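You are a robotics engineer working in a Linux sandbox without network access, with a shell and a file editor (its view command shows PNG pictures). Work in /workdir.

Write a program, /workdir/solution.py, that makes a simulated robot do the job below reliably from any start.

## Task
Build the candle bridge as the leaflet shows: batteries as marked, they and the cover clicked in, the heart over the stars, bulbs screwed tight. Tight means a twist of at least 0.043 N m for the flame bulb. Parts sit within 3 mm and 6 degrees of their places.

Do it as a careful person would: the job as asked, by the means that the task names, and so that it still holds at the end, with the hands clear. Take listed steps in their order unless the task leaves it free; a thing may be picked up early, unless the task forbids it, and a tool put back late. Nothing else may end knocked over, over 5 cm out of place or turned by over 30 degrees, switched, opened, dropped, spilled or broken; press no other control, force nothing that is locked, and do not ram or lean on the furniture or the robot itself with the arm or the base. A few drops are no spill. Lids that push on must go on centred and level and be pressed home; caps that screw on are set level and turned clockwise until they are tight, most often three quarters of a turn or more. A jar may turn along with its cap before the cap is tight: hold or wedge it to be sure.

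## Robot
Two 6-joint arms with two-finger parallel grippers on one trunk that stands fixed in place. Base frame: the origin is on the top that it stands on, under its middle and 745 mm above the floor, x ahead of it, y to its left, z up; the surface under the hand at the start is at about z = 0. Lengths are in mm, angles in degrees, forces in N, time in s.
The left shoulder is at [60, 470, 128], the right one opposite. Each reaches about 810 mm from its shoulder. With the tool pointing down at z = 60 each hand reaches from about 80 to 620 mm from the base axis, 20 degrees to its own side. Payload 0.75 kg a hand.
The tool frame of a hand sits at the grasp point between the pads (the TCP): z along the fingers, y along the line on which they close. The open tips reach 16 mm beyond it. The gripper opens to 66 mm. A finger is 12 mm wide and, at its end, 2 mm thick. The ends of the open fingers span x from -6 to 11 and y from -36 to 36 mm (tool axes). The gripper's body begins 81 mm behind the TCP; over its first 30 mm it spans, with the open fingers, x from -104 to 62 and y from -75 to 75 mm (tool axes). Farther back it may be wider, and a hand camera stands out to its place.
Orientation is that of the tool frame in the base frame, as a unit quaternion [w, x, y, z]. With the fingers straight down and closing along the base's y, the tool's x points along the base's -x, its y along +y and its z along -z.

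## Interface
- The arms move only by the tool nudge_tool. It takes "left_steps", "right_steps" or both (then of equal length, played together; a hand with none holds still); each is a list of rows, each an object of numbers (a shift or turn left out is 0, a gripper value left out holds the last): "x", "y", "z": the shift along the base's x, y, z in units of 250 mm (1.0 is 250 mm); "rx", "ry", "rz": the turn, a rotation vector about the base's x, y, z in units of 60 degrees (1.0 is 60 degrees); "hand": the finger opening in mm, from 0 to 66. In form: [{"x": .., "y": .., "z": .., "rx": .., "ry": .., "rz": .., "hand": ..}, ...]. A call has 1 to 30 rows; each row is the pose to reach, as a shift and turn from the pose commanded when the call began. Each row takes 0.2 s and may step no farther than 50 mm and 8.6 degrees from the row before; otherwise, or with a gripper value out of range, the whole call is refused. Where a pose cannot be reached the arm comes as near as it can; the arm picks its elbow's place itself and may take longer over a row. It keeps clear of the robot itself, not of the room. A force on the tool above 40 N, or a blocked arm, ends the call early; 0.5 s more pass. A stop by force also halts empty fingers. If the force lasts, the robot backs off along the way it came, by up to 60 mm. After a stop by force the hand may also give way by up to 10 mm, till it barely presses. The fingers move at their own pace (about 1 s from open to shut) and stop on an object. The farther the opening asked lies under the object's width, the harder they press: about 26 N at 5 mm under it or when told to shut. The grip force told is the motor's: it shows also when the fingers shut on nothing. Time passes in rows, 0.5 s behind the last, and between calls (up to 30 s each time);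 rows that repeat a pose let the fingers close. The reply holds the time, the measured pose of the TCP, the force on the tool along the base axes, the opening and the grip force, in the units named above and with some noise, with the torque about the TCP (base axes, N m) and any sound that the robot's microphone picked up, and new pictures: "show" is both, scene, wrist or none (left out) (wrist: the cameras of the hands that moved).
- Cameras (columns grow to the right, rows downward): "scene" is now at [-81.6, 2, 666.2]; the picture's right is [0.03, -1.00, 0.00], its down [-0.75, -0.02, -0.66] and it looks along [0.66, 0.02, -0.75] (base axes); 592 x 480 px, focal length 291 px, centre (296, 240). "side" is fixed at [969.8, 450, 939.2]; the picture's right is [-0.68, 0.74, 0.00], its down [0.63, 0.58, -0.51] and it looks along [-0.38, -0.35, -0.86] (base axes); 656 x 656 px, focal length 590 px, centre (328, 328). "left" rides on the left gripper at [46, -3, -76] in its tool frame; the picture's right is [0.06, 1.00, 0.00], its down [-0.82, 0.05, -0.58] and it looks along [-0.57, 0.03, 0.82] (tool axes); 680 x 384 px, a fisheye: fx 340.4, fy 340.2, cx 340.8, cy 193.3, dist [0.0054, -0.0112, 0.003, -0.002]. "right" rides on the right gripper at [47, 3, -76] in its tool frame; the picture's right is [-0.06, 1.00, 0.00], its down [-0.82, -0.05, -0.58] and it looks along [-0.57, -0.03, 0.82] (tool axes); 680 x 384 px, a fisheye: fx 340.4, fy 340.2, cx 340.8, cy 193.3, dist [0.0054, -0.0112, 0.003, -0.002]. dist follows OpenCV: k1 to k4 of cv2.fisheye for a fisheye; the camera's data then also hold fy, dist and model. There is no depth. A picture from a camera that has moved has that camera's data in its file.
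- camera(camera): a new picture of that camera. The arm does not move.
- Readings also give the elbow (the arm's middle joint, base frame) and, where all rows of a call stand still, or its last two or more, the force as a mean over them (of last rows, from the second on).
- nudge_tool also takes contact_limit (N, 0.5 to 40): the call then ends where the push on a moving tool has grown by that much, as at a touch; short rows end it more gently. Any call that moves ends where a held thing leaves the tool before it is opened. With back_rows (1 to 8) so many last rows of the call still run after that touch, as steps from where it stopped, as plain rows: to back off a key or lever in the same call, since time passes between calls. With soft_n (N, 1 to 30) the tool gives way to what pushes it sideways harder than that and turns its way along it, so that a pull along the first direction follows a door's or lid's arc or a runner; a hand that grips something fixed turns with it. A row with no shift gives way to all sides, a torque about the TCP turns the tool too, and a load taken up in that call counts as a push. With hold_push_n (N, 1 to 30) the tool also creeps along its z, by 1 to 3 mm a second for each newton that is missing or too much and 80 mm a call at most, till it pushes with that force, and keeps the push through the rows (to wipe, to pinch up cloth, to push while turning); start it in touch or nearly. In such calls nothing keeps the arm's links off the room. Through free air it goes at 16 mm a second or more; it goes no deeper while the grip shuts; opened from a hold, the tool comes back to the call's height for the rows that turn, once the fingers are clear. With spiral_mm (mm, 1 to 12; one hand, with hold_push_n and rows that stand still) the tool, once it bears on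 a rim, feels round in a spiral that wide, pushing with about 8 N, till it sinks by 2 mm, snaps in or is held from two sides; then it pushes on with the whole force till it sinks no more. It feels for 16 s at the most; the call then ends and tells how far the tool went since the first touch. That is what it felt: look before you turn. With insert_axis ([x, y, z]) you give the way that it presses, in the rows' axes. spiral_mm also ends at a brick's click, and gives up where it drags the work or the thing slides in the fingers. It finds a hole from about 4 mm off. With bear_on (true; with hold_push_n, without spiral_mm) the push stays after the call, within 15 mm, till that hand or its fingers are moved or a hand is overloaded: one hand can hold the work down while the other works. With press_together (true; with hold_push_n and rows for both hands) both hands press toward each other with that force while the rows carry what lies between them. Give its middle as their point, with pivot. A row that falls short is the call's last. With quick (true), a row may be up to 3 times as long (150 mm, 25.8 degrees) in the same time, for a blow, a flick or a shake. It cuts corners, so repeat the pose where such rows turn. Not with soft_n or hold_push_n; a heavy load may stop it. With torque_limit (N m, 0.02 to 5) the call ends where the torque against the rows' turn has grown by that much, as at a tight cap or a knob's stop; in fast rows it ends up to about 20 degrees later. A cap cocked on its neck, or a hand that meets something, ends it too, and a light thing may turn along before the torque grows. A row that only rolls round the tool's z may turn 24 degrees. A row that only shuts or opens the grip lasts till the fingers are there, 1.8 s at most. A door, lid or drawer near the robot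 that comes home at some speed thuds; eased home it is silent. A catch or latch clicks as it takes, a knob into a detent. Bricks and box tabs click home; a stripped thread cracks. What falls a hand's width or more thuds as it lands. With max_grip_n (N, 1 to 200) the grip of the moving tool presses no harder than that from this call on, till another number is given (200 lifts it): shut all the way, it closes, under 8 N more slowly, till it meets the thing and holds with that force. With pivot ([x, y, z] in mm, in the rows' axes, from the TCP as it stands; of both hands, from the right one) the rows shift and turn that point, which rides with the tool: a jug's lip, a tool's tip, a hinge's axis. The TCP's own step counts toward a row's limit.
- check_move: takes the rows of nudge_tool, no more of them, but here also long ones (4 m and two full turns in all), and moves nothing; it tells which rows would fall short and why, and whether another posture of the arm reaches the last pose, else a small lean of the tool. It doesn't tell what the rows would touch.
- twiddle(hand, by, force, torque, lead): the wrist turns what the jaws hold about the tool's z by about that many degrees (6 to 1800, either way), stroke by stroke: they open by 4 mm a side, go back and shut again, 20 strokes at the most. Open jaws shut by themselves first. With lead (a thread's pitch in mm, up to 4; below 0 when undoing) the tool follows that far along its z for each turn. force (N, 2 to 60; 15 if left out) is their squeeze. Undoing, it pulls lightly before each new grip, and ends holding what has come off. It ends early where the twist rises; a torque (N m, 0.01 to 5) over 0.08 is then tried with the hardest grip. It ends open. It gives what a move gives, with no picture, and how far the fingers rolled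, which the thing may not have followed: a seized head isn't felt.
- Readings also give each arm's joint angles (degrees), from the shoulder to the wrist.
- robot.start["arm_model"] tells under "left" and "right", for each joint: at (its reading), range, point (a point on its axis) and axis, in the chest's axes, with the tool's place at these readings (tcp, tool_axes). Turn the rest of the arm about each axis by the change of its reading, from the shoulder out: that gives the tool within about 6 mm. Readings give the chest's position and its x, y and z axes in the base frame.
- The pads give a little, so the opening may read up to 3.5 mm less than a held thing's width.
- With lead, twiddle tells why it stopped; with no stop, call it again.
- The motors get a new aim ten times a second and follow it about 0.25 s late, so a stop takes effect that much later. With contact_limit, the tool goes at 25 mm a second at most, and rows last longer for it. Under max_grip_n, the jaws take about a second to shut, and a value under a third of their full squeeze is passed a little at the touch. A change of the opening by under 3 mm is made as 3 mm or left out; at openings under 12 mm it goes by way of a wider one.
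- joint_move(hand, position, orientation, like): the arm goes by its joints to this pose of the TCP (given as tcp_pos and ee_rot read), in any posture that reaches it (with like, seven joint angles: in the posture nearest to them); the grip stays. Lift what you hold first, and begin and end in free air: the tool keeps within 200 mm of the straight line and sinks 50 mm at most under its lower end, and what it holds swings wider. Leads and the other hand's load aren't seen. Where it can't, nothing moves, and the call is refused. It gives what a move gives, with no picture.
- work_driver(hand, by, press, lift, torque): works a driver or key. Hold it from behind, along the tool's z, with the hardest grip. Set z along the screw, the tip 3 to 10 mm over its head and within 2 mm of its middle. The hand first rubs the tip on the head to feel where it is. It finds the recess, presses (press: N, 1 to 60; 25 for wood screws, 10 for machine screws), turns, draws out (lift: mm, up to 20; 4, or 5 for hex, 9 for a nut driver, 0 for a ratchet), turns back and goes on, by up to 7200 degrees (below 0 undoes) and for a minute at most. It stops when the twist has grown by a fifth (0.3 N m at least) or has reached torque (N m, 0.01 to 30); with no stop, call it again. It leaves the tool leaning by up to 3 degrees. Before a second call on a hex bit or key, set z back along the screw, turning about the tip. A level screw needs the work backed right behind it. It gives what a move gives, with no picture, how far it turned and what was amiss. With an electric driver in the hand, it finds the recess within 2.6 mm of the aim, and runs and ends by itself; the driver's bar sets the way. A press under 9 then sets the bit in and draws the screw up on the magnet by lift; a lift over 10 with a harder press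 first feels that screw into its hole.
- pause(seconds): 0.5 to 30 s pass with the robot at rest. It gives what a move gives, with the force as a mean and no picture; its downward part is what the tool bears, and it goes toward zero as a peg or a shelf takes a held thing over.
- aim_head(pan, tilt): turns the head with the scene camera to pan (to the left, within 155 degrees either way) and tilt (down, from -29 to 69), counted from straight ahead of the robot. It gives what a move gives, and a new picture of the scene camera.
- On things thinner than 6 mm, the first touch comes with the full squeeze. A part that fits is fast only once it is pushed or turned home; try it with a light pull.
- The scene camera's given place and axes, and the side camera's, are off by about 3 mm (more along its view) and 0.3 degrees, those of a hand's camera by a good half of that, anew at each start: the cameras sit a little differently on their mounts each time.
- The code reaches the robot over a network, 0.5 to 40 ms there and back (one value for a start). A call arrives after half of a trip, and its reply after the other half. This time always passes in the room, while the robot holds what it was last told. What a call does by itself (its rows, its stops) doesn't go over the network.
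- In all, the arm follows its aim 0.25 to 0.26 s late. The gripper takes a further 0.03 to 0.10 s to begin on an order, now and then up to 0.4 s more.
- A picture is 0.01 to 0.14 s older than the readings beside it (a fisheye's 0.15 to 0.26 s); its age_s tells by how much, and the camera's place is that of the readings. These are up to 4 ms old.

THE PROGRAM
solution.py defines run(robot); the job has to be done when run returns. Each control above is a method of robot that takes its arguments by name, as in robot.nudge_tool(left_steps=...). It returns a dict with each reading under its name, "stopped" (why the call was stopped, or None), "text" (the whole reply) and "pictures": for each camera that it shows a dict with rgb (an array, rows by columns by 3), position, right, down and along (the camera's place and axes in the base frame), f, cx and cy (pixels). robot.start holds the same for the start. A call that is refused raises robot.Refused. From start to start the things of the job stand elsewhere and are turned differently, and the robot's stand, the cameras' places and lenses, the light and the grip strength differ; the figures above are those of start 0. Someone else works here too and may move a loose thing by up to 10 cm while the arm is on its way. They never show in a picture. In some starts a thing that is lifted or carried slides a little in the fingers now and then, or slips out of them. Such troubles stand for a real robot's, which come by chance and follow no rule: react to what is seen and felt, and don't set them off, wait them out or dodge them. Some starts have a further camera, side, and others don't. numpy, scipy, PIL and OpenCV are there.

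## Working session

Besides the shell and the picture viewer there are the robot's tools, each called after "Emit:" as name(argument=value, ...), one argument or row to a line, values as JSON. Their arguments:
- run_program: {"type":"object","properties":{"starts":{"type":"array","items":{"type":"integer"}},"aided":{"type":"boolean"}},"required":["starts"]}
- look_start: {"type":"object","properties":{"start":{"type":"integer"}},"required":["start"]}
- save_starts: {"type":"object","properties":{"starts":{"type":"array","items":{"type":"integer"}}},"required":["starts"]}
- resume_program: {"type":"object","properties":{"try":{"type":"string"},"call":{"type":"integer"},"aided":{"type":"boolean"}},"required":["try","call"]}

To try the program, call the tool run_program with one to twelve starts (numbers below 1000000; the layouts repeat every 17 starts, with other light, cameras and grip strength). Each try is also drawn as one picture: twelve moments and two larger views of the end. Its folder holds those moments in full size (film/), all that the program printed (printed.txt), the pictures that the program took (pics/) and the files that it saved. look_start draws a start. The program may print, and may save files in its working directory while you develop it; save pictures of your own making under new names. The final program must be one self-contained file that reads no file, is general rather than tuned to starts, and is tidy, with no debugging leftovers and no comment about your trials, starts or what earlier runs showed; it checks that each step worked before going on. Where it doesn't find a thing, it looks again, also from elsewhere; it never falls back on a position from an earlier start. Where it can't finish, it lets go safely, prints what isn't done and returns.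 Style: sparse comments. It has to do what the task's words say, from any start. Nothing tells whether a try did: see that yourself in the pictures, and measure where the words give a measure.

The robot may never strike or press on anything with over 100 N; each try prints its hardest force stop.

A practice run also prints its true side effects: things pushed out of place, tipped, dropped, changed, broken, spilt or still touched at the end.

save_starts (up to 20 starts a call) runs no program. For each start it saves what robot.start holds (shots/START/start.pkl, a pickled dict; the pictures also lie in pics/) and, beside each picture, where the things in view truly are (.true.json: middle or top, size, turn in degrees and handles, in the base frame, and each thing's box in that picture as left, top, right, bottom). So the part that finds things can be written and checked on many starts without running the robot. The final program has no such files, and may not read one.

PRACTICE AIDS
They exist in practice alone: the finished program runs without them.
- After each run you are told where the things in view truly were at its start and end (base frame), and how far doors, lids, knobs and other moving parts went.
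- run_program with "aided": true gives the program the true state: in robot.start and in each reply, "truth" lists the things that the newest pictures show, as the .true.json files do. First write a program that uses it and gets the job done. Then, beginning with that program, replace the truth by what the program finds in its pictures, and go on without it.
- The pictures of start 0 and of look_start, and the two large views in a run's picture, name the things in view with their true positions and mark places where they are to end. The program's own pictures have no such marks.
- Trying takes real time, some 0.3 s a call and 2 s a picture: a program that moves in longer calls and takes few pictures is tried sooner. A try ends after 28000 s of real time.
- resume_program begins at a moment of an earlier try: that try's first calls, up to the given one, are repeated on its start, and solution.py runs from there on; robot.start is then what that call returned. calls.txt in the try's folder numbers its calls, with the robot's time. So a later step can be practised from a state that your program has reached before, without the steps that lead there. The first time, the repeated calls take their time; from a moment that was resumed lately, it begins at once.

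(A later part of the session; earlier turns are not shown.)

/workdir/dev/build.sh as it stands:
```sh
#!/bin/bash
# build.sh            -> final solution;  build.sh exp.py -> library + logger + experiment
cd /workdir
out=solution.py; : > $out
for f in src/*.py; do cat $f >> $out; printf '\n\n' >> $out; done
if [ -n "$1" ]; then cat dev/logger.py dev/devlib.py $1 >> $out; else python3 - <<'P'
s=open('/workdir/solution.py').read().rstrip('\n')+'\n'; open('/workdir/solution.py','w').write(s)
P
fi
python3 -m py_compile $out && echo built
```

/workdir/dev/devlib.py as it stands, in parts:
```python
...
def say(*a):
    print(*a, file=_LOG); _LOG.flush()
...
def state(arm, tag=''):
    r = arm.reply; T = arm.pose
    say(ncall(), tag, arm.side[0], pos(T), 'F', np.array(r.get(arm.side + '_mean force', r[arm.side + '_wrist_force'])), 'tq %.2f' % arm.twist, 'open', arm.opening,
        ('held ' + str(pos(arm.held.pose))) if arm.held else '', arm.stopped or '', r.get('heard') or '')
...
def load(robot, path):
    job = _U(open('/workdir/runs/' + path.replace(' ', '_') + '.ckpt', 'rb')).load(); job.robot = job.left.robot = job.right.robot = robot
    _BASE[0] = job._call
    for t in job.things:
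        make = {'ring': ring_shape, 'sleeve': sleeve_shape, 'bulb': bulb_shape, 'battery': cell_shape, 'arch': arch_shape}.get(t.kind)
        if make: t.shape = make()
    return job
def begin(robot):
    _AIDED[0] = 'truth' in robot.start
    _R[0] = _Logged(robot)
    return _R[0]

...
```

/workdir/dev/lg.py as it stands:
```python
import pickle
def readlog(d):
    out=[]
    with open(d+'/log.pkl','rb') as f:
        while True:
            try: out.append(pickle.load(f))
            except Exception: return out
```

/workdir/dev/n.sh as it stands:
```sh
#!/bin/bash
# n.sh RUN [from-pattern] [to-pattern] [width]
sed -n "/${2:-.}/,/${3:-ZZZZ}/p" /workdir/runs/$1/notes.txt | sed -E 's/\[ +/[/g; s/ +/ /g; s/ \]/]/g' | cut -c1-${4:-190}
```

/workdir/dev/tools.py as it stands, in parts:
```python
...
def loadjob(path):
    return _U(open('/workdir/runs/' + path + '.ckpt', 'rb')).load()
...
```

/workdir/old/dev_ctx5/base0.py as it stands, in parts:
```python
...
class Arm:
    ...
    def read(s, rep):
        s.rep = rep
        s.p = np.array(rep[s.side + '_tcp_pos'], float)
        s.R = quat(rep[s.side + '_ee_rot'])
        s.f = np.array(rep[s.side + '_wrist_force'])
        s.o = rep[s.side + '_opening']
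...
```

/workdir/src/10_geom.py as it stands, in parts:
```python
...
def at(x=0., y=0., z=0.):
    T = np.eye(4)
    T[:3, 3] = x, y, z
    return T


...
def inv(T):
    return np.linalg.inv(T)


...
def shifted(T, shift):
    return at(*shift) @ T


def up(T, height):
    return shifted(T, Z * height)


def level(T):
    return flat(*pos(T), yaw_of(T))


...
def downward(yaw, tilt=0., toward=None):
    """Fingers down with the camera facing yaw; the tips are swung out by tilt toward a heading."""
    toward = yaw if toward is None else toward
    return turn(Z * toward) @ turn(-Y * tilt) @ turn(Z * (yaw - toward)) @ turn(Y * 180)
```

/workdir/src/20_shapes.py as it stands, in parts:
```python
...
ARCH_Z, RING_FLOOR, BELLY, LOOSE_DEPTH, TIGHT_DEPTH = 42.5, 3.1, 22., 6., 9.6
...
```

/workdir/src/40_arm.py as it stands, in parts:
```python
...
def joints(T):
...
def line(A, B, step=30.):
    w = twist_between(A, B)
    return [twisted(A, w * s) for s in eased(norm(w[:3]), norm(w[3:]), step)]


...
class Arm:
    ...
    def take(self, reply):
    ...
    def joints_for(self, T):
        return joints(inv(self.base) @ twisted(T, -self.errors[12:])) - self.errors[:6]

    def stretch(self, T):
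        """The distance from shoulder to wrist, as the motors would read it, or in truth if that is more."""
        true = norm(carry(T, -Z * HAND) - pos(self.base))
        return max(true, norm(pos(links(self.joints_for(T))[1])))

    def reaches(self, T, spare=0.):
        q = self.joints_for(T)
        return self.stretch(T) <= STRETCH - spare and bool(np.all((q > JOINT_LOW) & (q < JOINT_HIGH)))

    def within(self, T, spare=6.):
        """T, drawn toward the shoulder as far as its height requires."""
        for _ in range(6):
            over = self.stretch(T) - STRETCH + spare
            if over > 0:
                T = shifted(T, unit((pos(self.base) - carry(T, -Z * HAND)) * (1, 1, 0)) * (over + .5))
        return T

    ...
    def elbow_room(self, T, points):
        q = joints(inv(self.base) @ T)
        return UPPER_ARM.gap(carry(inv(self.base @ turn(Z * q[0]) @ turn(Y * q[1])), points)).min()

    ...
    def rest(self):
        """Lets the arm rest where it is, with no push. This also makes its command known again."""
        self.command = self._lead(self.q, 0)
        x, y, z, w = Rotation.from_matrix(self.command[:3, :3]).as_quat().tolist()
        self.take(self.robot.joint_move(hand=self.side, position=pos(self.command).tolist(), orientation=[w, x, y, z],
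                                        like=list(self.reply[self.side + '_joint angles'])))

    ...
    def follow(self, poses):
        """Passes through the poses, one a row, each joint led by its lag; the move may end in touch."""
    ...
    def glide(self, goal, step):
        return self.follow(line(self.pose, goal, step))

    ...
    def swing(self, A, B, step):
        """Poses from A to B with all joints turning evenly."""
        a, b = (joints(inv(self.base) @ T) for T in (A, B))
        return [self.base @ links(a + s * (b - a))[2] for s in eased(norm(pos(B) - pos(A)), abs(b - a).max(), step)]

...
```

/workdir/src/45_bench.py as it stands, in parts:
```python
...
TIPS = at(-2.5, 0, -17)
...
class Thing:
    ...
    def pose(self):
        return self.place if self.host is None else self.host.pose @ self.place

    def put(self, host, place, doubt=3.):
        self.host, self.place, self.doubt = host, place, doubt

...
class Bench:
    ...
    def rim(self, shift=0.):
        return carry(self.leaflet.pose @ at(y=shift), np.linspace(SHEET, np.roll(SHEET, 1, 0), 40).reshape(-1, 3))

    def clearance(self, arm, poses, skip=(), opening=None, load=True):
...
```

```bash
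cd /workdir && for s in 0 1 2 4 5 6 8 9 11 12 13 16; do echo "== $s: $(dev/n.sh 028_start$s 'STEP battery 3' 'STEP cover' | grep -m1 'choose fit_cell' | awk '{print $NF}') $(dev/n.sh 028_start$s 'STEP battery 3' 'STEP cover' | grep -E '^[0-9]+ bear' | head -7 | sed -E 's/^[0-9]+ bear ([0-9]+) .*held \[([^ ]+) ([^ ]+) ([^]]+)\](.*)/\1:\4\5/' | tr '\n' ' ')"; done
```

```text
== 0: 26 4:28.9  8:28.8  12:23.9  16:23. snap 
== 1: 28 4:26.  8:24.1  12:24.2  16:24.2  20:24.2  24:24.2  28:24.3  
== 2: 28 4:29.  8:24.2  12:23.4  16:23.3  20:23.3  24:23.3  28:23.2  
== 4: 26 4:30.  8:24.  12:22.3 snap 
== 5: 22 4:28.  8:22. snap 
== 6: 30 4:29.2  8:22.6 snap 
== 8: 26 4:28.5  8:24.1  12:24.1  16:24.2  20:24.2  24:24.3  28:24.3 stopped in row 5 (right hand): the force on the tool passed its limit at 40 N (the readings are 
== 9: 26 4:28.9  8:22.3 snap 
== 11: 26 4:29.5  8:23.6  12:22.4 snap 
== 12: 32 4:28.8  8:25.2  12:24.8  16:24.8  20:24.4  24:24.3  28:24.3  
== 13: 24 4:28.5  8:25.  12:22.4 snap 
== 16: 26 4:29.3  8:24.2  12:23.1 snap 
```

```bash
cd /workdir && f(){ sed -E 's/ tq [-0-9.]+//; s/stopped in row ([0-9]+).*/STOP row \1/' | cut -c1-150; }; dev/n.sh 028_start4 "STEP arch" | head -8 | f; dev/n.sh 028_start5 "STEP arch" | grep -v "settle\|fingers" | head -11 | f;  dev/n.sh 028_start13 "STEP arch" "STEP ring" | grep -v "settle\|fingers" | head -16 | f; dev/n.sh 028_start0 "STEP making" "STEP battery 1" | grep -v "settle\|fingers\|STOPPED" | f
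```

```text
STEP arch
168 choose overlook<locate [-177.4 0. 0.]
170 travel<overlook<locate miss [-0.9 -0.5 -0.] r [481.6 -354.9 283.8] F [14.9 4.4 6.1] open 30.0 
171 fingers 66.0 r [480.8 -355.3 283.9] F [9.2 3.1 2.7] open 65.9 
172 fit 39 fit<sight<locate 280/296 sc 0.36 moved [-1.7 2.1 -0. -0. -0. 1.2] cam [0.2 -0.4 -0. 0.2 0.1 -0.]
172 choose fit_arch<drive 20
172 TROUBLE route<travel<grasp<fit_arch no clear way for the right arm
174 choose overlook<locate [-176.2 0. 0.]
STEP arch
157 choose overlook<locate [-176.7 0. 0.]
159 travel<overlook<locate miss [-0.8 -1. -0.8] r [481.2 -348.2 283.] F [11.8 3.7 3.4] open 29.9 
161 fit 37 fit<sight<locate 284/295 sc 0.39 moved [-0.4 -1.3 0. 0. -0. 0.3] cam [0.3 0.2 -1.4 -0.2 0.3 -0.]
161 choose fit_arch<drive 18
161 TROUBLE route<travel<grasp<fit_arch no clear way for the right arm
163 choose overlook<locate [-176.4 0. 0.]
164 travel<overlook<locate miss [0.1 0.1 0.9] r [481.7 -348.3 284.8] F [-5.6 -1.3 -6.7] open 65.8 
165 fit 38 fit<sight<locate 279/296 sc 0.34 moved [-0. 0.2 0. -0. -0. -0.] cam [0.1 -0.1 -0.4 0. 0.1 0.]
165 choose fit_arch<drive 18
166 travel<grasp<fit_arch miss [1.5 0.8 1.5] r [502.4 -346.3 170.8] F [-12.6 -3.5 -3.6] open 65.8 
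STEP arch
182 choose overlook<locate [-179.4 0. 0.]
184 travel<overlook<locate miss [0.6 0.7 4.1] r [489.6 -326. 287.9] F [18. 6.3 9.5] open 29.9 
186 fit 39 fit<sight<locate 277/297 sc 0.38 moved [3.6 1.9 0. 0. 0. -0.2] cam [-0.3 -0. -0.1 -0. -0.1 0.]
186 choose fit_arch<drive 18
187 travel<grasp<fit_arch miss [-0.7 -1. -0.3] r [511.2 -325.6 169.] F [-14.7 -3.7 -4.5] open 65.9 
188 fit 40 fit<sight<need 108/116 sc 0.53 moved [0.7 0.5 0. -0. 0. -0.] cam [-0.2 -0.2 -0.1 0.1 -0.1 0.1]
191 glide<go<grasp miss [0. 1.1 -0.9] r [499.9 -323.2 129.4] F [17.6 4.6 1.2] open 43.9 
199 glide<go<fit_arch miss [0.3 -0.1 -2.1] r [498.8 -324.1 157.] F [3.5 1. -7.8] open 23.8 held [496.6 -324.1 52.4] 
199 TROUBLE route<travel<fit_arch<drive no clear way for the right arm
201 TROUBLE route<travel<fit_arch<drive no clear way for the right arm
203 TROUBLE route<travel<fit_arch<drive no clear way for the right arm
205 TROUBLE route<travel<fit_arch<drive no clear way for the right arm
210 travel<fit_arch<drive miss [-0.3 0.1 -4.3] r [308.2 53.2 172.8] F [12.8 23. 2.6] open 23.8 held [307.6 54.9 68.2] 
211 travel<observe<align miss [0.2 1.1 2.8] l [350.6 255.6 189.1] F [-8.2 4.1 -4.8] open 65.7 
212 fit 41 fit<watch<align 154/217 sc 0.35 moved [-0.1 -0.5 -0. -0. 0. -0.1] cam [0.5 0.8 1.1 0.1 -0. 0.4]
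STEP making room
11 travel<make_room<drive miss [1.2 1.5 2.8] r [317.8 -126.1 325.4] F [-0.6 -1.4 0.6] open 66.0 
12 fit 7 fit<sight<make_room 59/59 sc 0.12 moved [-0.7 2. 0. -0. -0. -0.6] cam [-0.6 4.5 -6.2 1.4 2.7 2.1]
14 travel<make_room<drive miss [0.3 -0.2 1.5] r [93.1 -112.1 303.7] F [-2.8 11.1 5.5] open 66.0 
15 glide<go<make_room miss [-1.8 -0.5 1.3] r [118.5 -113.4 255.9] F [-2.2 10.4 3.8] open 66.0 
18 glide<make_room<drive miss [-0.7 -1.4 0.4] r [121. -74.4 254.9] F [0.8 -10.8 -6.9] open 2.7 
20 glide<go<make_room miss [-1.2 0.6 2.3] r [93.3 -72.1 306.3] F [2.3 -10.3 -7.1] open 49.5 
22 travel<park<make_room miss [-1.4 0.6 1.7] r [308.6 -507. 301.7] F [7. -0.4 6.] open 49.5 
23 fit 8 spot<make_room<drive 92/92 sc 0.21 moved [-2.1 0.5 0. 0. 0. 0.3]
CHECKPOINT making room call 23 t 54.3 cpu 4
STEP plinth
23 choose overlook<locate [-85.9 12. 0.]
24 travel<overlook<locate miss [0.3 1.8 2.6] l [469.7 87.4 130.2] F [-12.4 10.3 -2.5] open 66.0 
25 fit 9 fit<sight<locate 232/233 sc 0.32 moved [2.9 -3.9 0. 0. 0. 1.7] cam [1.4 -4.2 0.5 -0.8 -1.7 -3.5]
25 choose carry_plinth<drive 26
26 travel<grasp<carry_plinth miss [-0.4 0.6 -1.1] l [504.7 83.2 66.6] F [-0.9 0.7 3.1] open 66.0 
27 fit 10 fit<sight<need 58/198 sc 0.31 moved [-1.6 -0.5 0. -0. -0. -0.4] cam [3.2 3.3 -0.8 0. 0.1 1.]
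27 TROUBLE need<grasp<carry_plinth<drive the plinth is not where it was
29 glide<withdraw<recover miss [0.5 0.4 -0.7] l [505.3 83.5 89.7] F [1.1 -1.3 -6.6] open 66.0 
30 choose overlook<locate [-84.2 12. 0.]
31 travel<overlook<locate miss [0.3 -0.4 0.7] l [472.2 81.3 128.5] F [-12.5 10.7 -3.9] open 66.0 
32 fit 11 fit<sight<locate 53/238 sc 0.47 moved [5.2 -2.6 0. -0. 0. -0.7] cam [-6.7 -1. -0.7 0.2 0.1 0.7]
33 travel<park<search miss [-4.2 -0. 1.4] l [305.8 507.6 301.4] F [7.1 0.7 4.5] open 66.0 
34 fit 12 spot<search<locate 338/420 sc 0.34 moved [0.8 -0.2 0. 0. 0. 0.9]
34 choose overlook<locate [-84.2 24. 0.]
35 travel<overlook<locate miss [-0.9 0.4 0.9] l [526.6 101.2 123.5] F [-14. 8.9 -2.2] open 66.0 
36 fit 13 fit<sight<need 235/235 sc 0.31 moved [2.9 -3.5 0. 0. 0. 0.6] cam [0.9 1.8 -0.1 -0.1 -0.4 -0.9]
36 choose carry_plinth<drive 36
37 travel<grasp<carry_plinth miss [1.6 1.8 -0.6] l [567.2 86.6 64.2] F [-15. 8.1 0.7] open 66.0 
38 fit 14 fit<sight<need 177/199 sc 0.43 moved [-0.1 0.6 0. -0. 0. -0.1] cam [0.2 -0.8 -0.8 0. -0.2 -0.1]
41 glide<go<grasp miss [-0.2 1. -0.3] l [566.4 68.2 39.5] F [-16.1 9.8 1.1] open 26.1 
44 glide<go<carry_plinth miss [-0. 0.9 -12.5] l [567.5 64.4 48.] F [14.9 -8.6 -13.4] open 9.9 held [534. 66.5 11.9] 
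45 fit 15 inspect<carry_plinth<drive 65/106 sc 0.39 moved [0.1 -0. -0.2 -0.1 -0.6 0.]
47 glide<go<carry_plinth miss [208. 22.2 -23.6] l [561.9 66.3 36.6] F [6.2 -3.8 -4.5] open 9.9 held [528.3 69.2 0.5] STOP row 4
47 TROUBLE go<carry_plinth<drive<<module> the left arm was stopped on its way
49 glide<withdraw<recover miss [-0.4 1. -12.4] l [561.5 67.3 48.3] F [9.8 -6. -14.1] open 9.9 held [527.9 71. 12.3] 
50 glide<withdraw<recover miss [-0. 1.3 -11.3] l [561.5 68.6 61.] F [10.8 -6.2 -12.8] open 9.9 held [527.8 73. 25.2] 
52 fit 16 inspect<carry_plinth<drive 79/107 sc 0.41 moved [0.1 -0.7 -0.2 -1.6 -0.1 0.2]
54 glide<go<carry_plinth miss [199.8 27.7 -18.9] l [553.7 71.4 41.5] F [-14. 8.6 -6.7] open 9.9 held [519.7 76.6 6.] STOP row 4
54 TROUBLE go<carry_plinth<drive<<module> the left arm was stopped on its way
56 glide<withdraw<recover miss [1.3 -0. -2.5] l [555.4 72.6 62.6] F [3.5 -2.1 -10.8] open 9.9 held [521.8 78.8 26.9] 
58 fit 17 inspect<carry_plinth<drive 87/110 sc 0.40 moved [0. -1.3 -0.4 -2.7 -0.2 0.1]
60 glide<go<carry_plinth miss [193.4 30.4 -15.9] l [547.4 73.7 44.5] F [-15.2 8.7 -6.5] open 9.9 held [513.3 80. 9.] STOP row 5
60 TROUBLE go<carry_plinth<drive<<module> the left arm was stopped on its way
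62 glide<withdraw<recover miss [0.5 0.4 -3.7] l [548.2 75.2 64.4] F [2.5 -1.7 -11.4] open 9.9 held [514.4 82.5 28.8] 
64 fit 18 inspect<carry_plinth<drive 86/110 sc 0.40 moved [0.1 -2.5 -0.2 -1.2 -0.4 0.1]
66 glide<go<carry_plinth miss [183.9 31.2 -15.5] l [537.9 76.2 44.7] F [-1.9 0.8 -4.9] open 9.9 held [503.6 82.4 9.8] STOP row 5
66 TROUBLE go<carry_plinth<drive<<module> the left arm was stopped on its way
68 glide<withdraw<recover miss [0.1 0.7 -5.6] l [538.5 77.9 62.8] F [4. -2.9 -11.7] open 9.9 held [504.6 85. 27.8] 
70 fit 19 inspect<carry_plinth<drive 83/108 sc 0.41 moved [-0.2 -1.6 -0.4 -3.1 0.4 0.1]
71 glide<go<carry_plinth miss [0.3 -1. -3.] l [354.3 43.7 57.4] F [11.4 -11.8 -8.7] open 9.9 held [321.1 48.1 20.9] 
72 fit 20 inspect<carry_plinth<drive 87/108 sc 0.40 moved [-0.1 -0.1 -0.1 0.1 0.2 0.]
73 glide<carry_plinth<drive miss [-0.3 -0.8 2.6] l [353.6 44. 39.3] F [0.7 -1.1 0.1] open 9.9 held [320.8 48. 2.3] 
76 glide<go<carry_plinth miss [0.3 1.3 -0.1] l [355.1 63.9 74.9] F [7.5 -8.4 -3.4] open 25.8 
76 choose overlook<locate [-90 0 0]
77 travel<overlook<locate miss [0.2 -0.3 0.9] l [320.9 45.6 129.9] F [-7. 11.4 -3.4] open 25.8 
79 fit 21 fit<sight<locate 233/233 sc 0.27 moved [1. 0.4 -0. 0. -0. -1.1] cam [0.3 0.1 0.1 -0.1 0.3 -0.]
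80 travel<park<carry_plinth miss [-1.1 -0.3 -0.5] l [308.9 507.3 299.5] F [6.8 0.6 4.] open 65.7 
CHECKPOINT plinth call 80 t 139.9 cpu 11
STEP battery 1
```

```bash
cd /workdir && cat > tmp/t.py <<'E'
import sys; sys.path.insert(0,'/workdir/dev')
from tools import *
L=readlog('runs/028_start5'); print([r for r in L[0][2]['arm_model']['right']['range']])
for s in (4,5,6,11,13,0,16):
    job=loadjob('028_start%d/cover'%s); arm=job.right
    for t in (0,18):
        for flip in (0,180):
            h=lambda T: level(T)@at(z=87)@downward(flip,t,0)@TIPS
            print(s,t,flip,arm.joints_for(h(job.arch.pose)).round(0),arm.joints_for(h(job.plinth.pose@at(z=42))).round(0), end=' | ')
        print()
E
python3 tmp/t.py
cat > tmp/exp.py <<'E'
def run(robot):
    robot = begin(robot); job = load(robot, '028_start0/making room'); _BASE[0] = 57
    arm = job.left; arm.take(robot.start); arm.rest()
    arm.held = job.plinth; arm.span = arm.opening; job.plinth.put(arm, at())
    state(arm, 'start'); T = arm.pose; say('stretch', arm.stretch(T), arm.q)
    arm.glide(up(T, 15), 6.)
    T = arm.pose
    for k in range(1, 9):
        arm.follow([shifted(T, (-2.5 * k, 0, 0))]); say('   q', arm.q, 'lead', (joints(inv(arm.base) @ arm.command) - arm.q).round(2).tolist())
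    for k in range(3):
        arm.follow([shifted(arm.pose, (-4. * (j + 1), 0, 0)) for j in range(3)]); say('   q', arm.q, 'lead', (joints(inv(arm.base) @ arm.command) - arm.q).round(2).tolist())
E
dev/build.sh tmp/exp.py
```

```text
[[-175.0, 175.0], [-104.0, 70.0], [0.0, 0.0], [2.0, 178.0], [-175.0, 175.0], [-105.0, 126.0], [-175.0, 175.0]]
4 0 0 [  16.   17.   86.   -1.   77. -170.] [ 63.  58.  12.  -1. 110. -25.] | 4 0 180 [15. 18. 84. -1. 77. 10.] [ 63.  58.  12.  -1. 110. 154.] | 
4 18 0 [  14.   31.   66.    3.  101. -171.] [ 60.  38.  50.   7.  76. -29.] | 4 18 180 [ 14.  32.  64.   3. 101.   9.] [ 60.  37.  53.   7.  75. 151.] | 
5 0 0 [  17.   17.   86.   -1.   74. -169.] [ 65.  58.  12.  -1. 107. -25.] | 5 0 180 [17. 18. 85. -1. 74. 10.] [ 64.  58.  12.  -1. 107. 155.] | 
5 18 0 [  15.   31.   66.    3.   98. -171.] [ 62.  35.  56.   7.  70. -29.] | 5 18 180 [15. 32. 64.  3. 98.  9.] [ 62.  34.  58.   7.  69. 151.] | 
6 0 0 [  19.   19.   84.   -2.   77. -159.] [ 65.  59.  11.  -2. 109. -28.] | 6 0 180 [19. 19. 83. -2. 77. 20.] [ 65.  59.  11.  -2. 109. 152.] | 
6 18 0 [  17.   32.   64.    3.  100. -162.] [ 62.  43.  41.   8.  80. -32.] | 6 18 180 [ 17.  33.  63.   3. 101.  18.] [ 62.  42.  44.   8.  79. 148.] | 
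11 0 0 [  17.   15.   89.    1.   76. -161.] [ 64.  59.  11.   1. 110. -27.] | 11 0 180 [17. 16. 88.  1. 76. 18.] [ 64.  58.  11.   1. 110. 153.] | 
11 18 0 [  15.   28.   71.    5.   99. -164.] [ 61.  39.  48.  10.  77. -31.] | 11 18 180 [15. 29. 69.  5. 99. 16.] [ 61.  38.  51.  10.  76. 149.] | 
13 0 0 [  18.   20.   81.    1.   79. -164.] [ 64.  58.  11.   1. 111. -28.] | 13 0 180 [18. 21. 80.  1. 80. 15.] [ 64.  58.  11.   1. 111. 152.] | 
13 18 0 [  16.   34.   60.    6.  104. -166.] [ 61.  36.  54.  10.  75. -32.] | 13 18 180 [ 16.  36.  58.   6. 104.  14.] [ 61.  35.  56.  10.  74. 147.] | 
0 0 0 [  18.   16.   88.   -3.   76. -162.] [ 65.  58.  11.  -3. 111. -21.] | 0 0 180 [18. 17. 87. -3. 76. 18.] [ 64.  58.  11.  -3. 111. 159.] | 
0 18 0 [  16.   29.   69.    1.   99. -164.] [ 62.  36.  53.   5.  74. -25.] | 0 18 180 [16. 30. 68.  1. 99. 16.] [ 62.  35.  56.   5.  73. 155.] | 
16 0 0 [  18.   15.   89.   -3.   75. -160.] [ 66.  58.  11.  -3. 110. -23.] | 16 0 180 [18. 16. 88. -3. 75. 20.] [ 66.  58.  11.  -3. 110. 157.] | 
16 18 0 [  16.   29.   70.    2.   98. -162.] [ 63.  35.  56.   6.  72. -28.] | 16 18 180 [16. 30. 69.  2. 98. 17.] [ 63.  33.  59.   7.  71. 152.] | 
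built
```

Emit:
resume_program(
  try="028_start0",
  call=57,
)

```text
start 0: the program ran to its end; ended at 126 s after 21 calls; force stops 10, the hardest at 40 N; side effects: bridge plinth is still touched; picture: runs/029_start0/film.png
truly, at the start (base frame, mm): candle plinth middle [472.0, 70.0, 21.0], turned 94.0 degrees; stepped arch middle [475.0, -346.0, 101.0], turned -179.0 degrees; drip ring middle [590.0, 308.0, 10.0], turned 90.0 degrees; candle sleeve middle [590.0, 383.0, 37.0], turned 90.0 degrees; drip ring middle [526.0, 308.0, 10.0], turned 90.0 degrees; candle sleeve middle [526.0, 383.0, 37.0], turned 90.0 degrees; drip ring middle [462.0, 309.0, 10.0], turned 90.0 degrees; candle sleeve middle [462.0, 384.0, 37.0], turned 90.0 degrees; drip ring middle [398.0, 309.0, 10.0], turned 90.0 degrees; candle sleeve middle [398.0, 384.0, 37.0], turned 90.0 degrees; drip ring middle [334.0, 309.0, 10.0], turned 90.0 degrees; candle sleeve middle [334.0, 384.0, 37.0], turned 90.0 degrees; blue battery middle [589.0, -185.0, 17.0], turned 91.0 degrees; blue battery middle [519.0, -185.0, 17.0], turned 91.0 degrees; blue battery middle [449.0, -186.0, 17.0], turned 91.0 degrees; battery cover middle [474.0, -269.0, 15.0], turned -179.0 degrees
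truly, at the end (base frame, mm): candle plinth middle [475.0, 91.0, 21.0], turned 87.0 degrees; stepped arch middle [475.0, -346.0, 101.0], turned -179.0 degrees; drip ring middle [589.0, 310.0, 10.0], turned 90.0 degrees; candle sleeve middle [590.0, 385.0, 37.0], turned 90.0 degrees; drip ring middle [525.0, 310.0, 10.0], turned 90.0 degrees; candle sleeve middle [526.0, 385.0, 37.0], turned 90.0 degrees; drip ring middle [461.0, 311.0, 10.0], turned 90.0 degrees; candle sleeve middle [462.0, 386.0, 37.0], turned 90.0 degrees; drip ring middle [397.0, 311.0, 10.0], turned 90.0 degrees; candle sleeve middle [398.0, 386.0, 37.0], turned 90.0 degrees; drip ring middle [333.0, 311.0, 10.0], turned 90.0 degrees; candle sleeve middle [334.0, 386.0, 37.0], turned 90.0 degrees; blue battery middle [589.0, -185.0, 17.0], turned 91.0 degrees; blue battery middle [519.0, -185.0, 17.0], turned 91.0 degrees; blue battery middle [449.0, -186.0, 17.0], turned 91.0 degrees; battery cover middle [474.0, -269.0, 15.0], turned -179.0 degrees
```

```bash
cd /workdir && dev/n.sh 029_start0 | sed -E 's/ tq [-0-9.]+//; s/stopped in row ([0-9]+)[^[]*/STOP row \1 /; s/held.*\] //' | cut -c1-150 | head -40; python3 - <<'E'
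import sys; sys.path.insert(0,'/workdir/dev')
from lg import readlog
L=readlog('runs/029_start0')
for n,k,r in L[2:5]: print(r['text'][:700],'\n')
E
```

```text
58 start l [554.9 78.4 60.] F [0.9 -0.1 -3.1] open 9.9 
stretch 590.0844987843733 [-30.3 55.5 37.4 -27.4 74.6 59.9]
59 glide<<module> miss [0.3 0.7 -7.8] l [555.2 79.1 67.2] F [20.3 -11.9 -10.2] open 9.9 
60 STOPPED STOP row 2 [-2.9, 1.4, -4.3]
61 <module> miss [0.5 2.2 -7.] l [553.1 81.3 60.2] F [-15.7 8.4 -7.5] open 9.9 STOP row 2 
 q [-30.3 55.5 37.1 -26.5 75.8 60.] lead [-0.02, -1.97, -0.28, -0.5, -0.66, 0.02]
62 STOPPED STOP row 3 [3.3, -2.3, -2.1]
63 <module> miss [0.8 3. -17.4] l [551. 82.1 49.8] F [2.8 -1.1 -4.6] open 9.9 STOP row 3 
 q [-30.6 55.3 39.2 -26. 74.3 60.9] lead [-0.02, -1.93, -0.6, -0.58, -0.33, -0.3]
64 STOPPED STOP row 3 [-17.0, 10.0, -4.2]
65 <module> miss [0. 3.4 -21.9] l [547.7 82.5 45.3] F [-14.9 8.7 -7.3] open 9.9 STOP row 3 
 q [-30.6 55.2 40.3 -26.2 74.1 61.1] lead [0.02, -1.98, -0.26, -0.54, -0.62, -0.13]
66 STOPPED STOP row 3 [7.6, -5.2, -0.7]
67 <module> miss [-2.4 2.8 -29.6] l [542.7 81.9 37.6] F [-12.7 7.4 -7.2] open 9.9 STOP row 3 
 q [-30.9 54.7 42.7 -26.4 72.8 61.4] lead [-0.02, -1.99, -0.47, -0.52, -0.59, -0.21]
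68 STOPPED STOP row 3 [3.6, -0.5, 2.8]
69 <module> miss [-1.2 3.2 -31.4] l [541.4 82.3 35.8] F [-12.3 7.6 -6.5] open 9.9 STOP row 3 
 q [-30.8 54.2 44. -26.9 72. 61.7] lead [0.03, -1.95, -0.57, -0.5, -0.44, 0.0]
70 STOPPED STOP row 3 [-9.0, 5.5, -2.6]
71 <module> miss [0.6 3.6 -31.1] l [540.7 82.7 36.1] F [-11.9 6.1 -7.4] open 9.9 STOP row 3 
 q [-30.8 54.1 44.1 -27.1 72.1 61.6] lead [0.0, -1.94, -0.62, -0.41, -0.43, 0.02]
72 STOPPED STOP row 3 [-15.9, 9.0, -2.4]
73 <module> miss [2.4 4.3 -29.3] l [540. 83.4 37.9] F [-14.3 8.1 -6.5] open 9.9 STOP row 3 
 q [-30.8 53.6 44.7 -26.8 72. 61.9] lead [0.04, -1.96, -0.17, -0.57, -0.66, -0.03]
74 STOPPED STOP row 3 [-10.5, 5.4, -2.4]
75 <module> miss [3.2 5.5 -29.9] l [538.4 84.6 37.3] F [-13.7 8.8 -6.8] open 9.9 STOP row 3 
 q [-30.8 52.8 46.5 -27.1 71. 62.3] lead [0.0, -1.96, -0.32, -0.44, -0.54, -0.07]
76 <module> miss [2.2 1.8 -1.7] l [528.6 86.4 35.6] F [23.2 -13.5 -7.] open 9.9 
 q [-31.3 50.2 51.7 -27.1 68.6 63.3] lead [-0.33, -3.17, 0.36, -0.82, -0.74, -0.04]
77 <module> miss [2.5 0.7 0.1] l [519.1 87.2 35.7] F [21.4 -13. -6.1] open 9.9 
 q [-31.8 47.7 56.4 -27.3 66.1 64.3] lead [-0.3, -2.91, 0.18, -0.59, -0.42, -0.27]
78 <module> miss [1.3 0.9 -0.1] l [508.4 88. 35.6] F [20. -12.1 -6.5] open 9.9 
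 q [-32.3 45.2 61.1 -27.6 63.7 65.3] lead [-0.28, -2.63, -0.35, -0.45, -0.19, -0.3]
t: 107.6
left_tcp_pos: [555.2, 79.1, 67.2]
left_ee_rot: [0.16, 0.659, 0.707, -0.198]
left_wrist_force: [20.6, -13.5, -9.6]
left_mean force: [20.29, -11.93, -10.16]
left_torque: [-0.27, -0.32, 0.13]
left_opening: 9.9
left_gripper_force: 25.5
left_joint angles: [30.3, 55.6, 0.0, 35.8, 27.0, 76.2, -59.4]
left_elbow: [303.1, 328.0, 248.0]
right_tcp_pos: [305.5, -515.8, 306.8]
right_ee_rot: [0.006, 0.012, 1.0, -0.028]
right_wrist_force: [4.8, 0.3, 1.6]
right_mean force: [4.2, -0.27, 1.86]
right_torque: [-0.05, 0.27, -0.05]
right_opening: 49.5
right_gripper_force: 0.1
right_joint angles: [-8.1, -19.5, 0.0, 95.0, -3.2, 103.6, -7.5]
right_elbow: [16.0, -463.9, 431.0]
left joints allow a turn about t 

t: 108.5
left_tcp_pos: [552.7, 80.7, 58.3]
left_ee_rot: [0.154, 0.661, 0.708, -0.196]
left_wrist_force: [-2.9, 1.4, -4.3]
left_torque: [-0.13, -0.1, 0.02]
left_opening: 9.9
left_gripper_force: 26.2
left_joint angles: [30.3, 55.5, 0.0, 37.6, 26.7, 75.3, -60.0]
left_elbow: [301.8, 327.9, 248.9]
right_tcp_pos: [305.5, -515.8, 306.9]
right_ee_rot: [0.006, 0.012, 1.0, -0.027]
right_wrist_force: [-0.7, -0.6, -0.8]
right_torque: [-0.05, -0.17, -0.02]
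right_opening: 49.5
right_gripper_force: 0.1
right_joint angles: [-8.1, -19.6, 0.0, 95.0, -3.1, 103.6, -7.5]
right_elbow: [16.0, -463.9, 431.0]
left joints allow a turn about the tool's z of: [110.0, -230.0]
chest position: [0.0, -0.0, 127.8]
chest axe 

t: 109.2
left_tcp_pos: [553.1, 81.3, 60.2]
left_ee_rot: [0.154, 0.662, 0.707, -0.194]
left_wrist_force: [-15.7, 8.4, -7.5]
left_torque: [-0.24, -0.31, 0.15]
left_opening: 9.9
left_gripper_force: 25.2
left_joint angles: [30.3, 55.5, 0.0, 37.1, 26.5, 75.8, -60.0]
left_elbow: [302.9, 327.8, 249.1]
right_tcp_pos: [305.4, -515.8, 306.8]
right_ee_rot: [0.006, 0.012, 1.0, -0.027]
right_wrist_force: [-0.8, -0.1, -0.3]
right_torque: [-0.03, -0.19, 0.0]
right_opening: 49.5
right_gripper_force: 0.1
right_joint angles: [-8.1, -19.5, 0.0, 95.0, -3.1, 103.6, -7.5]
right_elbow: [16.0, -463.9, 431.0]
chest position: [0.0, -0.0, 127.8]
chest axes: [[1.0, 0.0, -0.0001], [0.0, 1.0, 0.0], [0.0001, 0.0, 1.0]]
he 
```

```bash
cd /workdir && cat > tmp/t.py <<'E'
import sys; sys.path.insert(0,'/workdir/dev')
from tools import *
for s,call,tilt in ((13,199,18),(6,None,None)):
    job=loadjob('028_start%d/cover'%s); arm=job.right
    if call is None:
        txt=open('runs/028_start%d/notes.txt'%s).read().split('STEP arch')[1].split('\n')
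        call=int([l for l in txt if 'no clear' in l][0].split()[0]); tilt=int([l for l in txt if 'choose fit_arch' in l][0].split()[-1])
    L=readlog('runs/028_start%d'%s)
    for n,k,r in L[job._call:call+1]:
        if 'right_tcp_pos' in r: arm.take(r)
    arch=job.arch; arch.put(arm,inv(at(z=87)@downward(0,tilt)@TIPS)); arm.held=arch
    goal=up(job.plinth.pose@at(z=ARCH_Z),30)@inv(arch.place); start=arm.pose
    print(s,tilt,'ends',job.clearance(arm,[start,goal]),arm.stretch(goal))
    for height in (0,210,270,330):
        a, b = (arm.within(up(T, height - T[2, 3])) if height > T[2, 3] else T for T in (start, goal))
        poses = arm.swing(a, b, 45)
        poses = (line(start, a, 30) if a is not start else []) + poses + (line(b, goal, 30) if b is not goal else [])
        print(height,[int(arm.reaches(T,-4)) for T in poses].count(0),job.clearance(arm,poses).round(0).astype(int).tolist()); print('   ',[int(arm.elbow_room(T,job.rim())) for T in poses])
E
python3 tmp/t.py; for s in 0 1 2 4 5 6 8 9 11 12 13 16; do echo "== $s: $(dev/n.sh 028_start$s 'STEP plinth' 'STEP battery 1' | grep -E 'fit .*(locate|need)|choose carry' | head -6 | sed -E 's/^[0-9]+ fit [0-9]+ [^ ]+ ([0-9/]+) sc [0-9.]+ moved \[([^ ]+) ([^ ]+).*/\1(\2,\3)/; s/.*choose carry_plinth<drive/T/' | tr '\n' ' ')"; done
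```

```text
13 18 ends [22.76 12.9 ] 576.7007143869424
0 0 [23, 23, 24, 25, 26, 27, 27, 26, 23, 21, 19, 17, 5, 1, 0, -1, -2, -3, -5, -3, -5, -4, -3, -5, -1, -4, -3, 0, 3, 8, 10, 12, 13, 13]
    [207, 206, 204, 201, 198, 194, 189, 184, 178, 172, 166, 159, 154, 146, 140, 133, 127, 120, 114, 107, 102, 96, 90, 84, 79, 75, 70, 66, 67, 68, 69, 70, 70, 71]
210 0 [34, 60, 73, 73, 72, 71, 69, 67, 64, 61, 58, 55, 52, 49, 34, 16, 14, 12, 11, 11, 11, 11, 11, 13, 15, 18, 21, 25, 28, 31, 34, 37, 40, 41, 38, 35, 35, 27, 13]
    [208, 207, 207, 206, 205, 203, 200, 196, 192, 187, 182, 176, 171, 164, 159, 151, 145, 138, 131, 124, 117, 111, 104, 99, 93, 86, 81, 75, 70, 66, 63, 60, 58, 59, 60, 60, 60, 67, 71]
270 13 [29, 50, 77, 104, 125, 133, 133, 132, 131, 128, 124, 124, 121, 118, 112, 97, 81, 78, 75, 73, 69, 68, 68, 63, 56, 57, 59, 62, 65, 68, 65, 59, 54, 50, 46, 43, 40, 38, 37, 37, 45, 50, 43, 22, 13]
    [208, 209, 210, 210, 209, 209, 209, 207, 205, 202, 199, 195, 190, 185, 180, 174, 169, 162, 156, 149, 143, 136, 130, 123, 117, 111, 106, 99, 95, 90, 85, 80, 79, 81, 83, 84, 85, 85, 86, 86, 87, 86, 81, 74, 71]
330 20 [25, 38, 58, 81, 107, 132, 156, 159, 160, 161, 159, 155, 149, 140, 130, 120, 116, 114, 114, 114, 114, 114, 114, 115, 115, 115, 115, 115, 116, 116, 115, 111, 97, 87, 80, 74, 69, 64, 60, 56, 54, 52, 50, 50, 54, 53, 39, 43, 61, 50, 29, 18, 13]
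    [208, 209, 210, 211, 212, 213, 213, 213, 213, 213, 212, 211, 209, 207, 203, 199, 195, 190, 185, 179, 174, 167, 162, 156, 149, 144, 138, 132, 126, 121, 115, 111, 105, 107, 110, 113, 115, 117, 118, 120, 121, 122, 122, 122, 123, 122, 119, 113, 104, 92, 82, 74, 71]
6 24 ends [22.87 12.9 ] 577.4562741672596
0 0 [23, 23, 24, 24, 25, 26, 24, 20, 16, 12, 9, 6, 3, -4, -15, -15, -1, -3, -2, 0, -3, -4, -3, -5, -4, -3, 0, 5, 8, 11, 12, 13]
    [253, 251, 249, 245, 240, 234, 228, 221, 213, 205, 197, 189, 180, 172, 163, 155, 145, 137, 130, 122, 114, 108, 103, 98, 97, 99, 101, 103, 104, 105, 106, 106]
210 6 [36, 60, 74, 73, 72, 70, 67, 63, 59, 55, 50, 46, 43, 43, 34, 19, 2, 1, 0, 1, 1, 1, 4, 8, 12, 16, 21, 25, 30, 34, 37, 40, 35, 32, 31, 27, 13]
    [254, 253, 253, 252, 250, 247, 243, 238, 232, 226, 219, 211, 204, 195, 186, 178, 169, 161, 151, 142, 134, 127, 119, 111, 106, 99, 95, 90, 88, 90, 92, 93, 94, 94, 94, 102, 106]
270 13 [30, 51, 78, 105, 125, 134, 133, 132, 130, 127, 123, 119, 115, 110, 104, 90, 82, 66, 64, 62, 57, 57, 57, 56, 48, 51, 54, 58, 63, 66, 59, 52, 47, 42, 38, 35, 33, 33, 42, 46, 41, 22, 13]
    [254, 255, 256, 256, 256, 256, 255, 253, 251, 247, 242, 236, 230, 223, 216, 208, 200, 191, 183, 175, 166, 158, 150, 142, 135, 126, 119, 114, 109, 112, 115, 118, 120, 122, 123, 124, 125, 125, 125, 124, 118, 110, 106]
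330 20 [27, 40, 59, 83, 108, 133, 157, 176, 189, 194, 193, 192, 190, 187, 182, 168, 152, 135, 115, 98, 87, 82, 85, 88, 90, 93, 96, 98, 101, 102, 104, 97, 89, 81, 73, 66, 60, 55, 51, 48, 46, 45, 50, 47, 33, 40, 56, 48, 29, 18, 13]
    [254, 255, 257, 258, 259, 260, 260, 260, 260, 260, 259, 258, 255, 251, 246, 241, 235, 228, 221, 214, 206, 198, 190, 182, 174, 167, 160, 152, 144, 137, 135, 139, 143, 147, 150, 153, 155, 157, 158, 159, 160, 160, 160, 160, 157, 151, 141, 130, 118, 109, 106]
== 0: 232/233(2.9,-3.9) T 26 58/198(-1.6,-0.5) 53/238(5.2,-2.6) 338/420(0.8,-0.2) 235/235(2.9,-3.5) 
== 1: 230/230(0.8,0.5) T 8 68/211(0.2,-1.3) 47/234(-0.8,0.3) 343/409(-0.6,2.9) 235/236(0.5,-0.3) 
== 2: 239/239(-3.6,5.4) T 30 193/203(-0.3,0.2) 228/234(1.5,-0.2) 
== 4: 233/238(-7.7,4.8) T 30 163/165(-0.1,0.) 229/230(1.9,2.) 
== 5: 234/234(-0.6,-0.1) T 30 194/202(-0.3,-0.1) 232/232(1.2,0.8) 
== 6: 240/240(-2.1,1.4) T 26 194/209(-0.1,0.1) 232/234(1.6,0.1) 
== 8: 225/229(0.3,-2.1) T 20 197/204(-0.1,0.1) 232/232(3.1,1.1) 
== 9: 232/236(5.3,-3.9) T 30 187/201(0.2,-0.2) 231/232(1.7,0.5) 
== 11: 234/234(0.9,-2.) T 44 182/200(0.1,-0.) 236/236(2.4,-0.2) 
== 12: 229/231(-2.4,3.2) T 24 193/205(-0.5,0.1) 234/234(1.5,0.2) 
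== 13: 236/236(1.4,3.4) T 28 199/204(-0.2,0.2) 231/236(1.6,-2.2) 
== 16: 230/231(1.7,-3.7) T 18 196/202(-0.1,0.1) 233/233(1.5,-0.5) 
```

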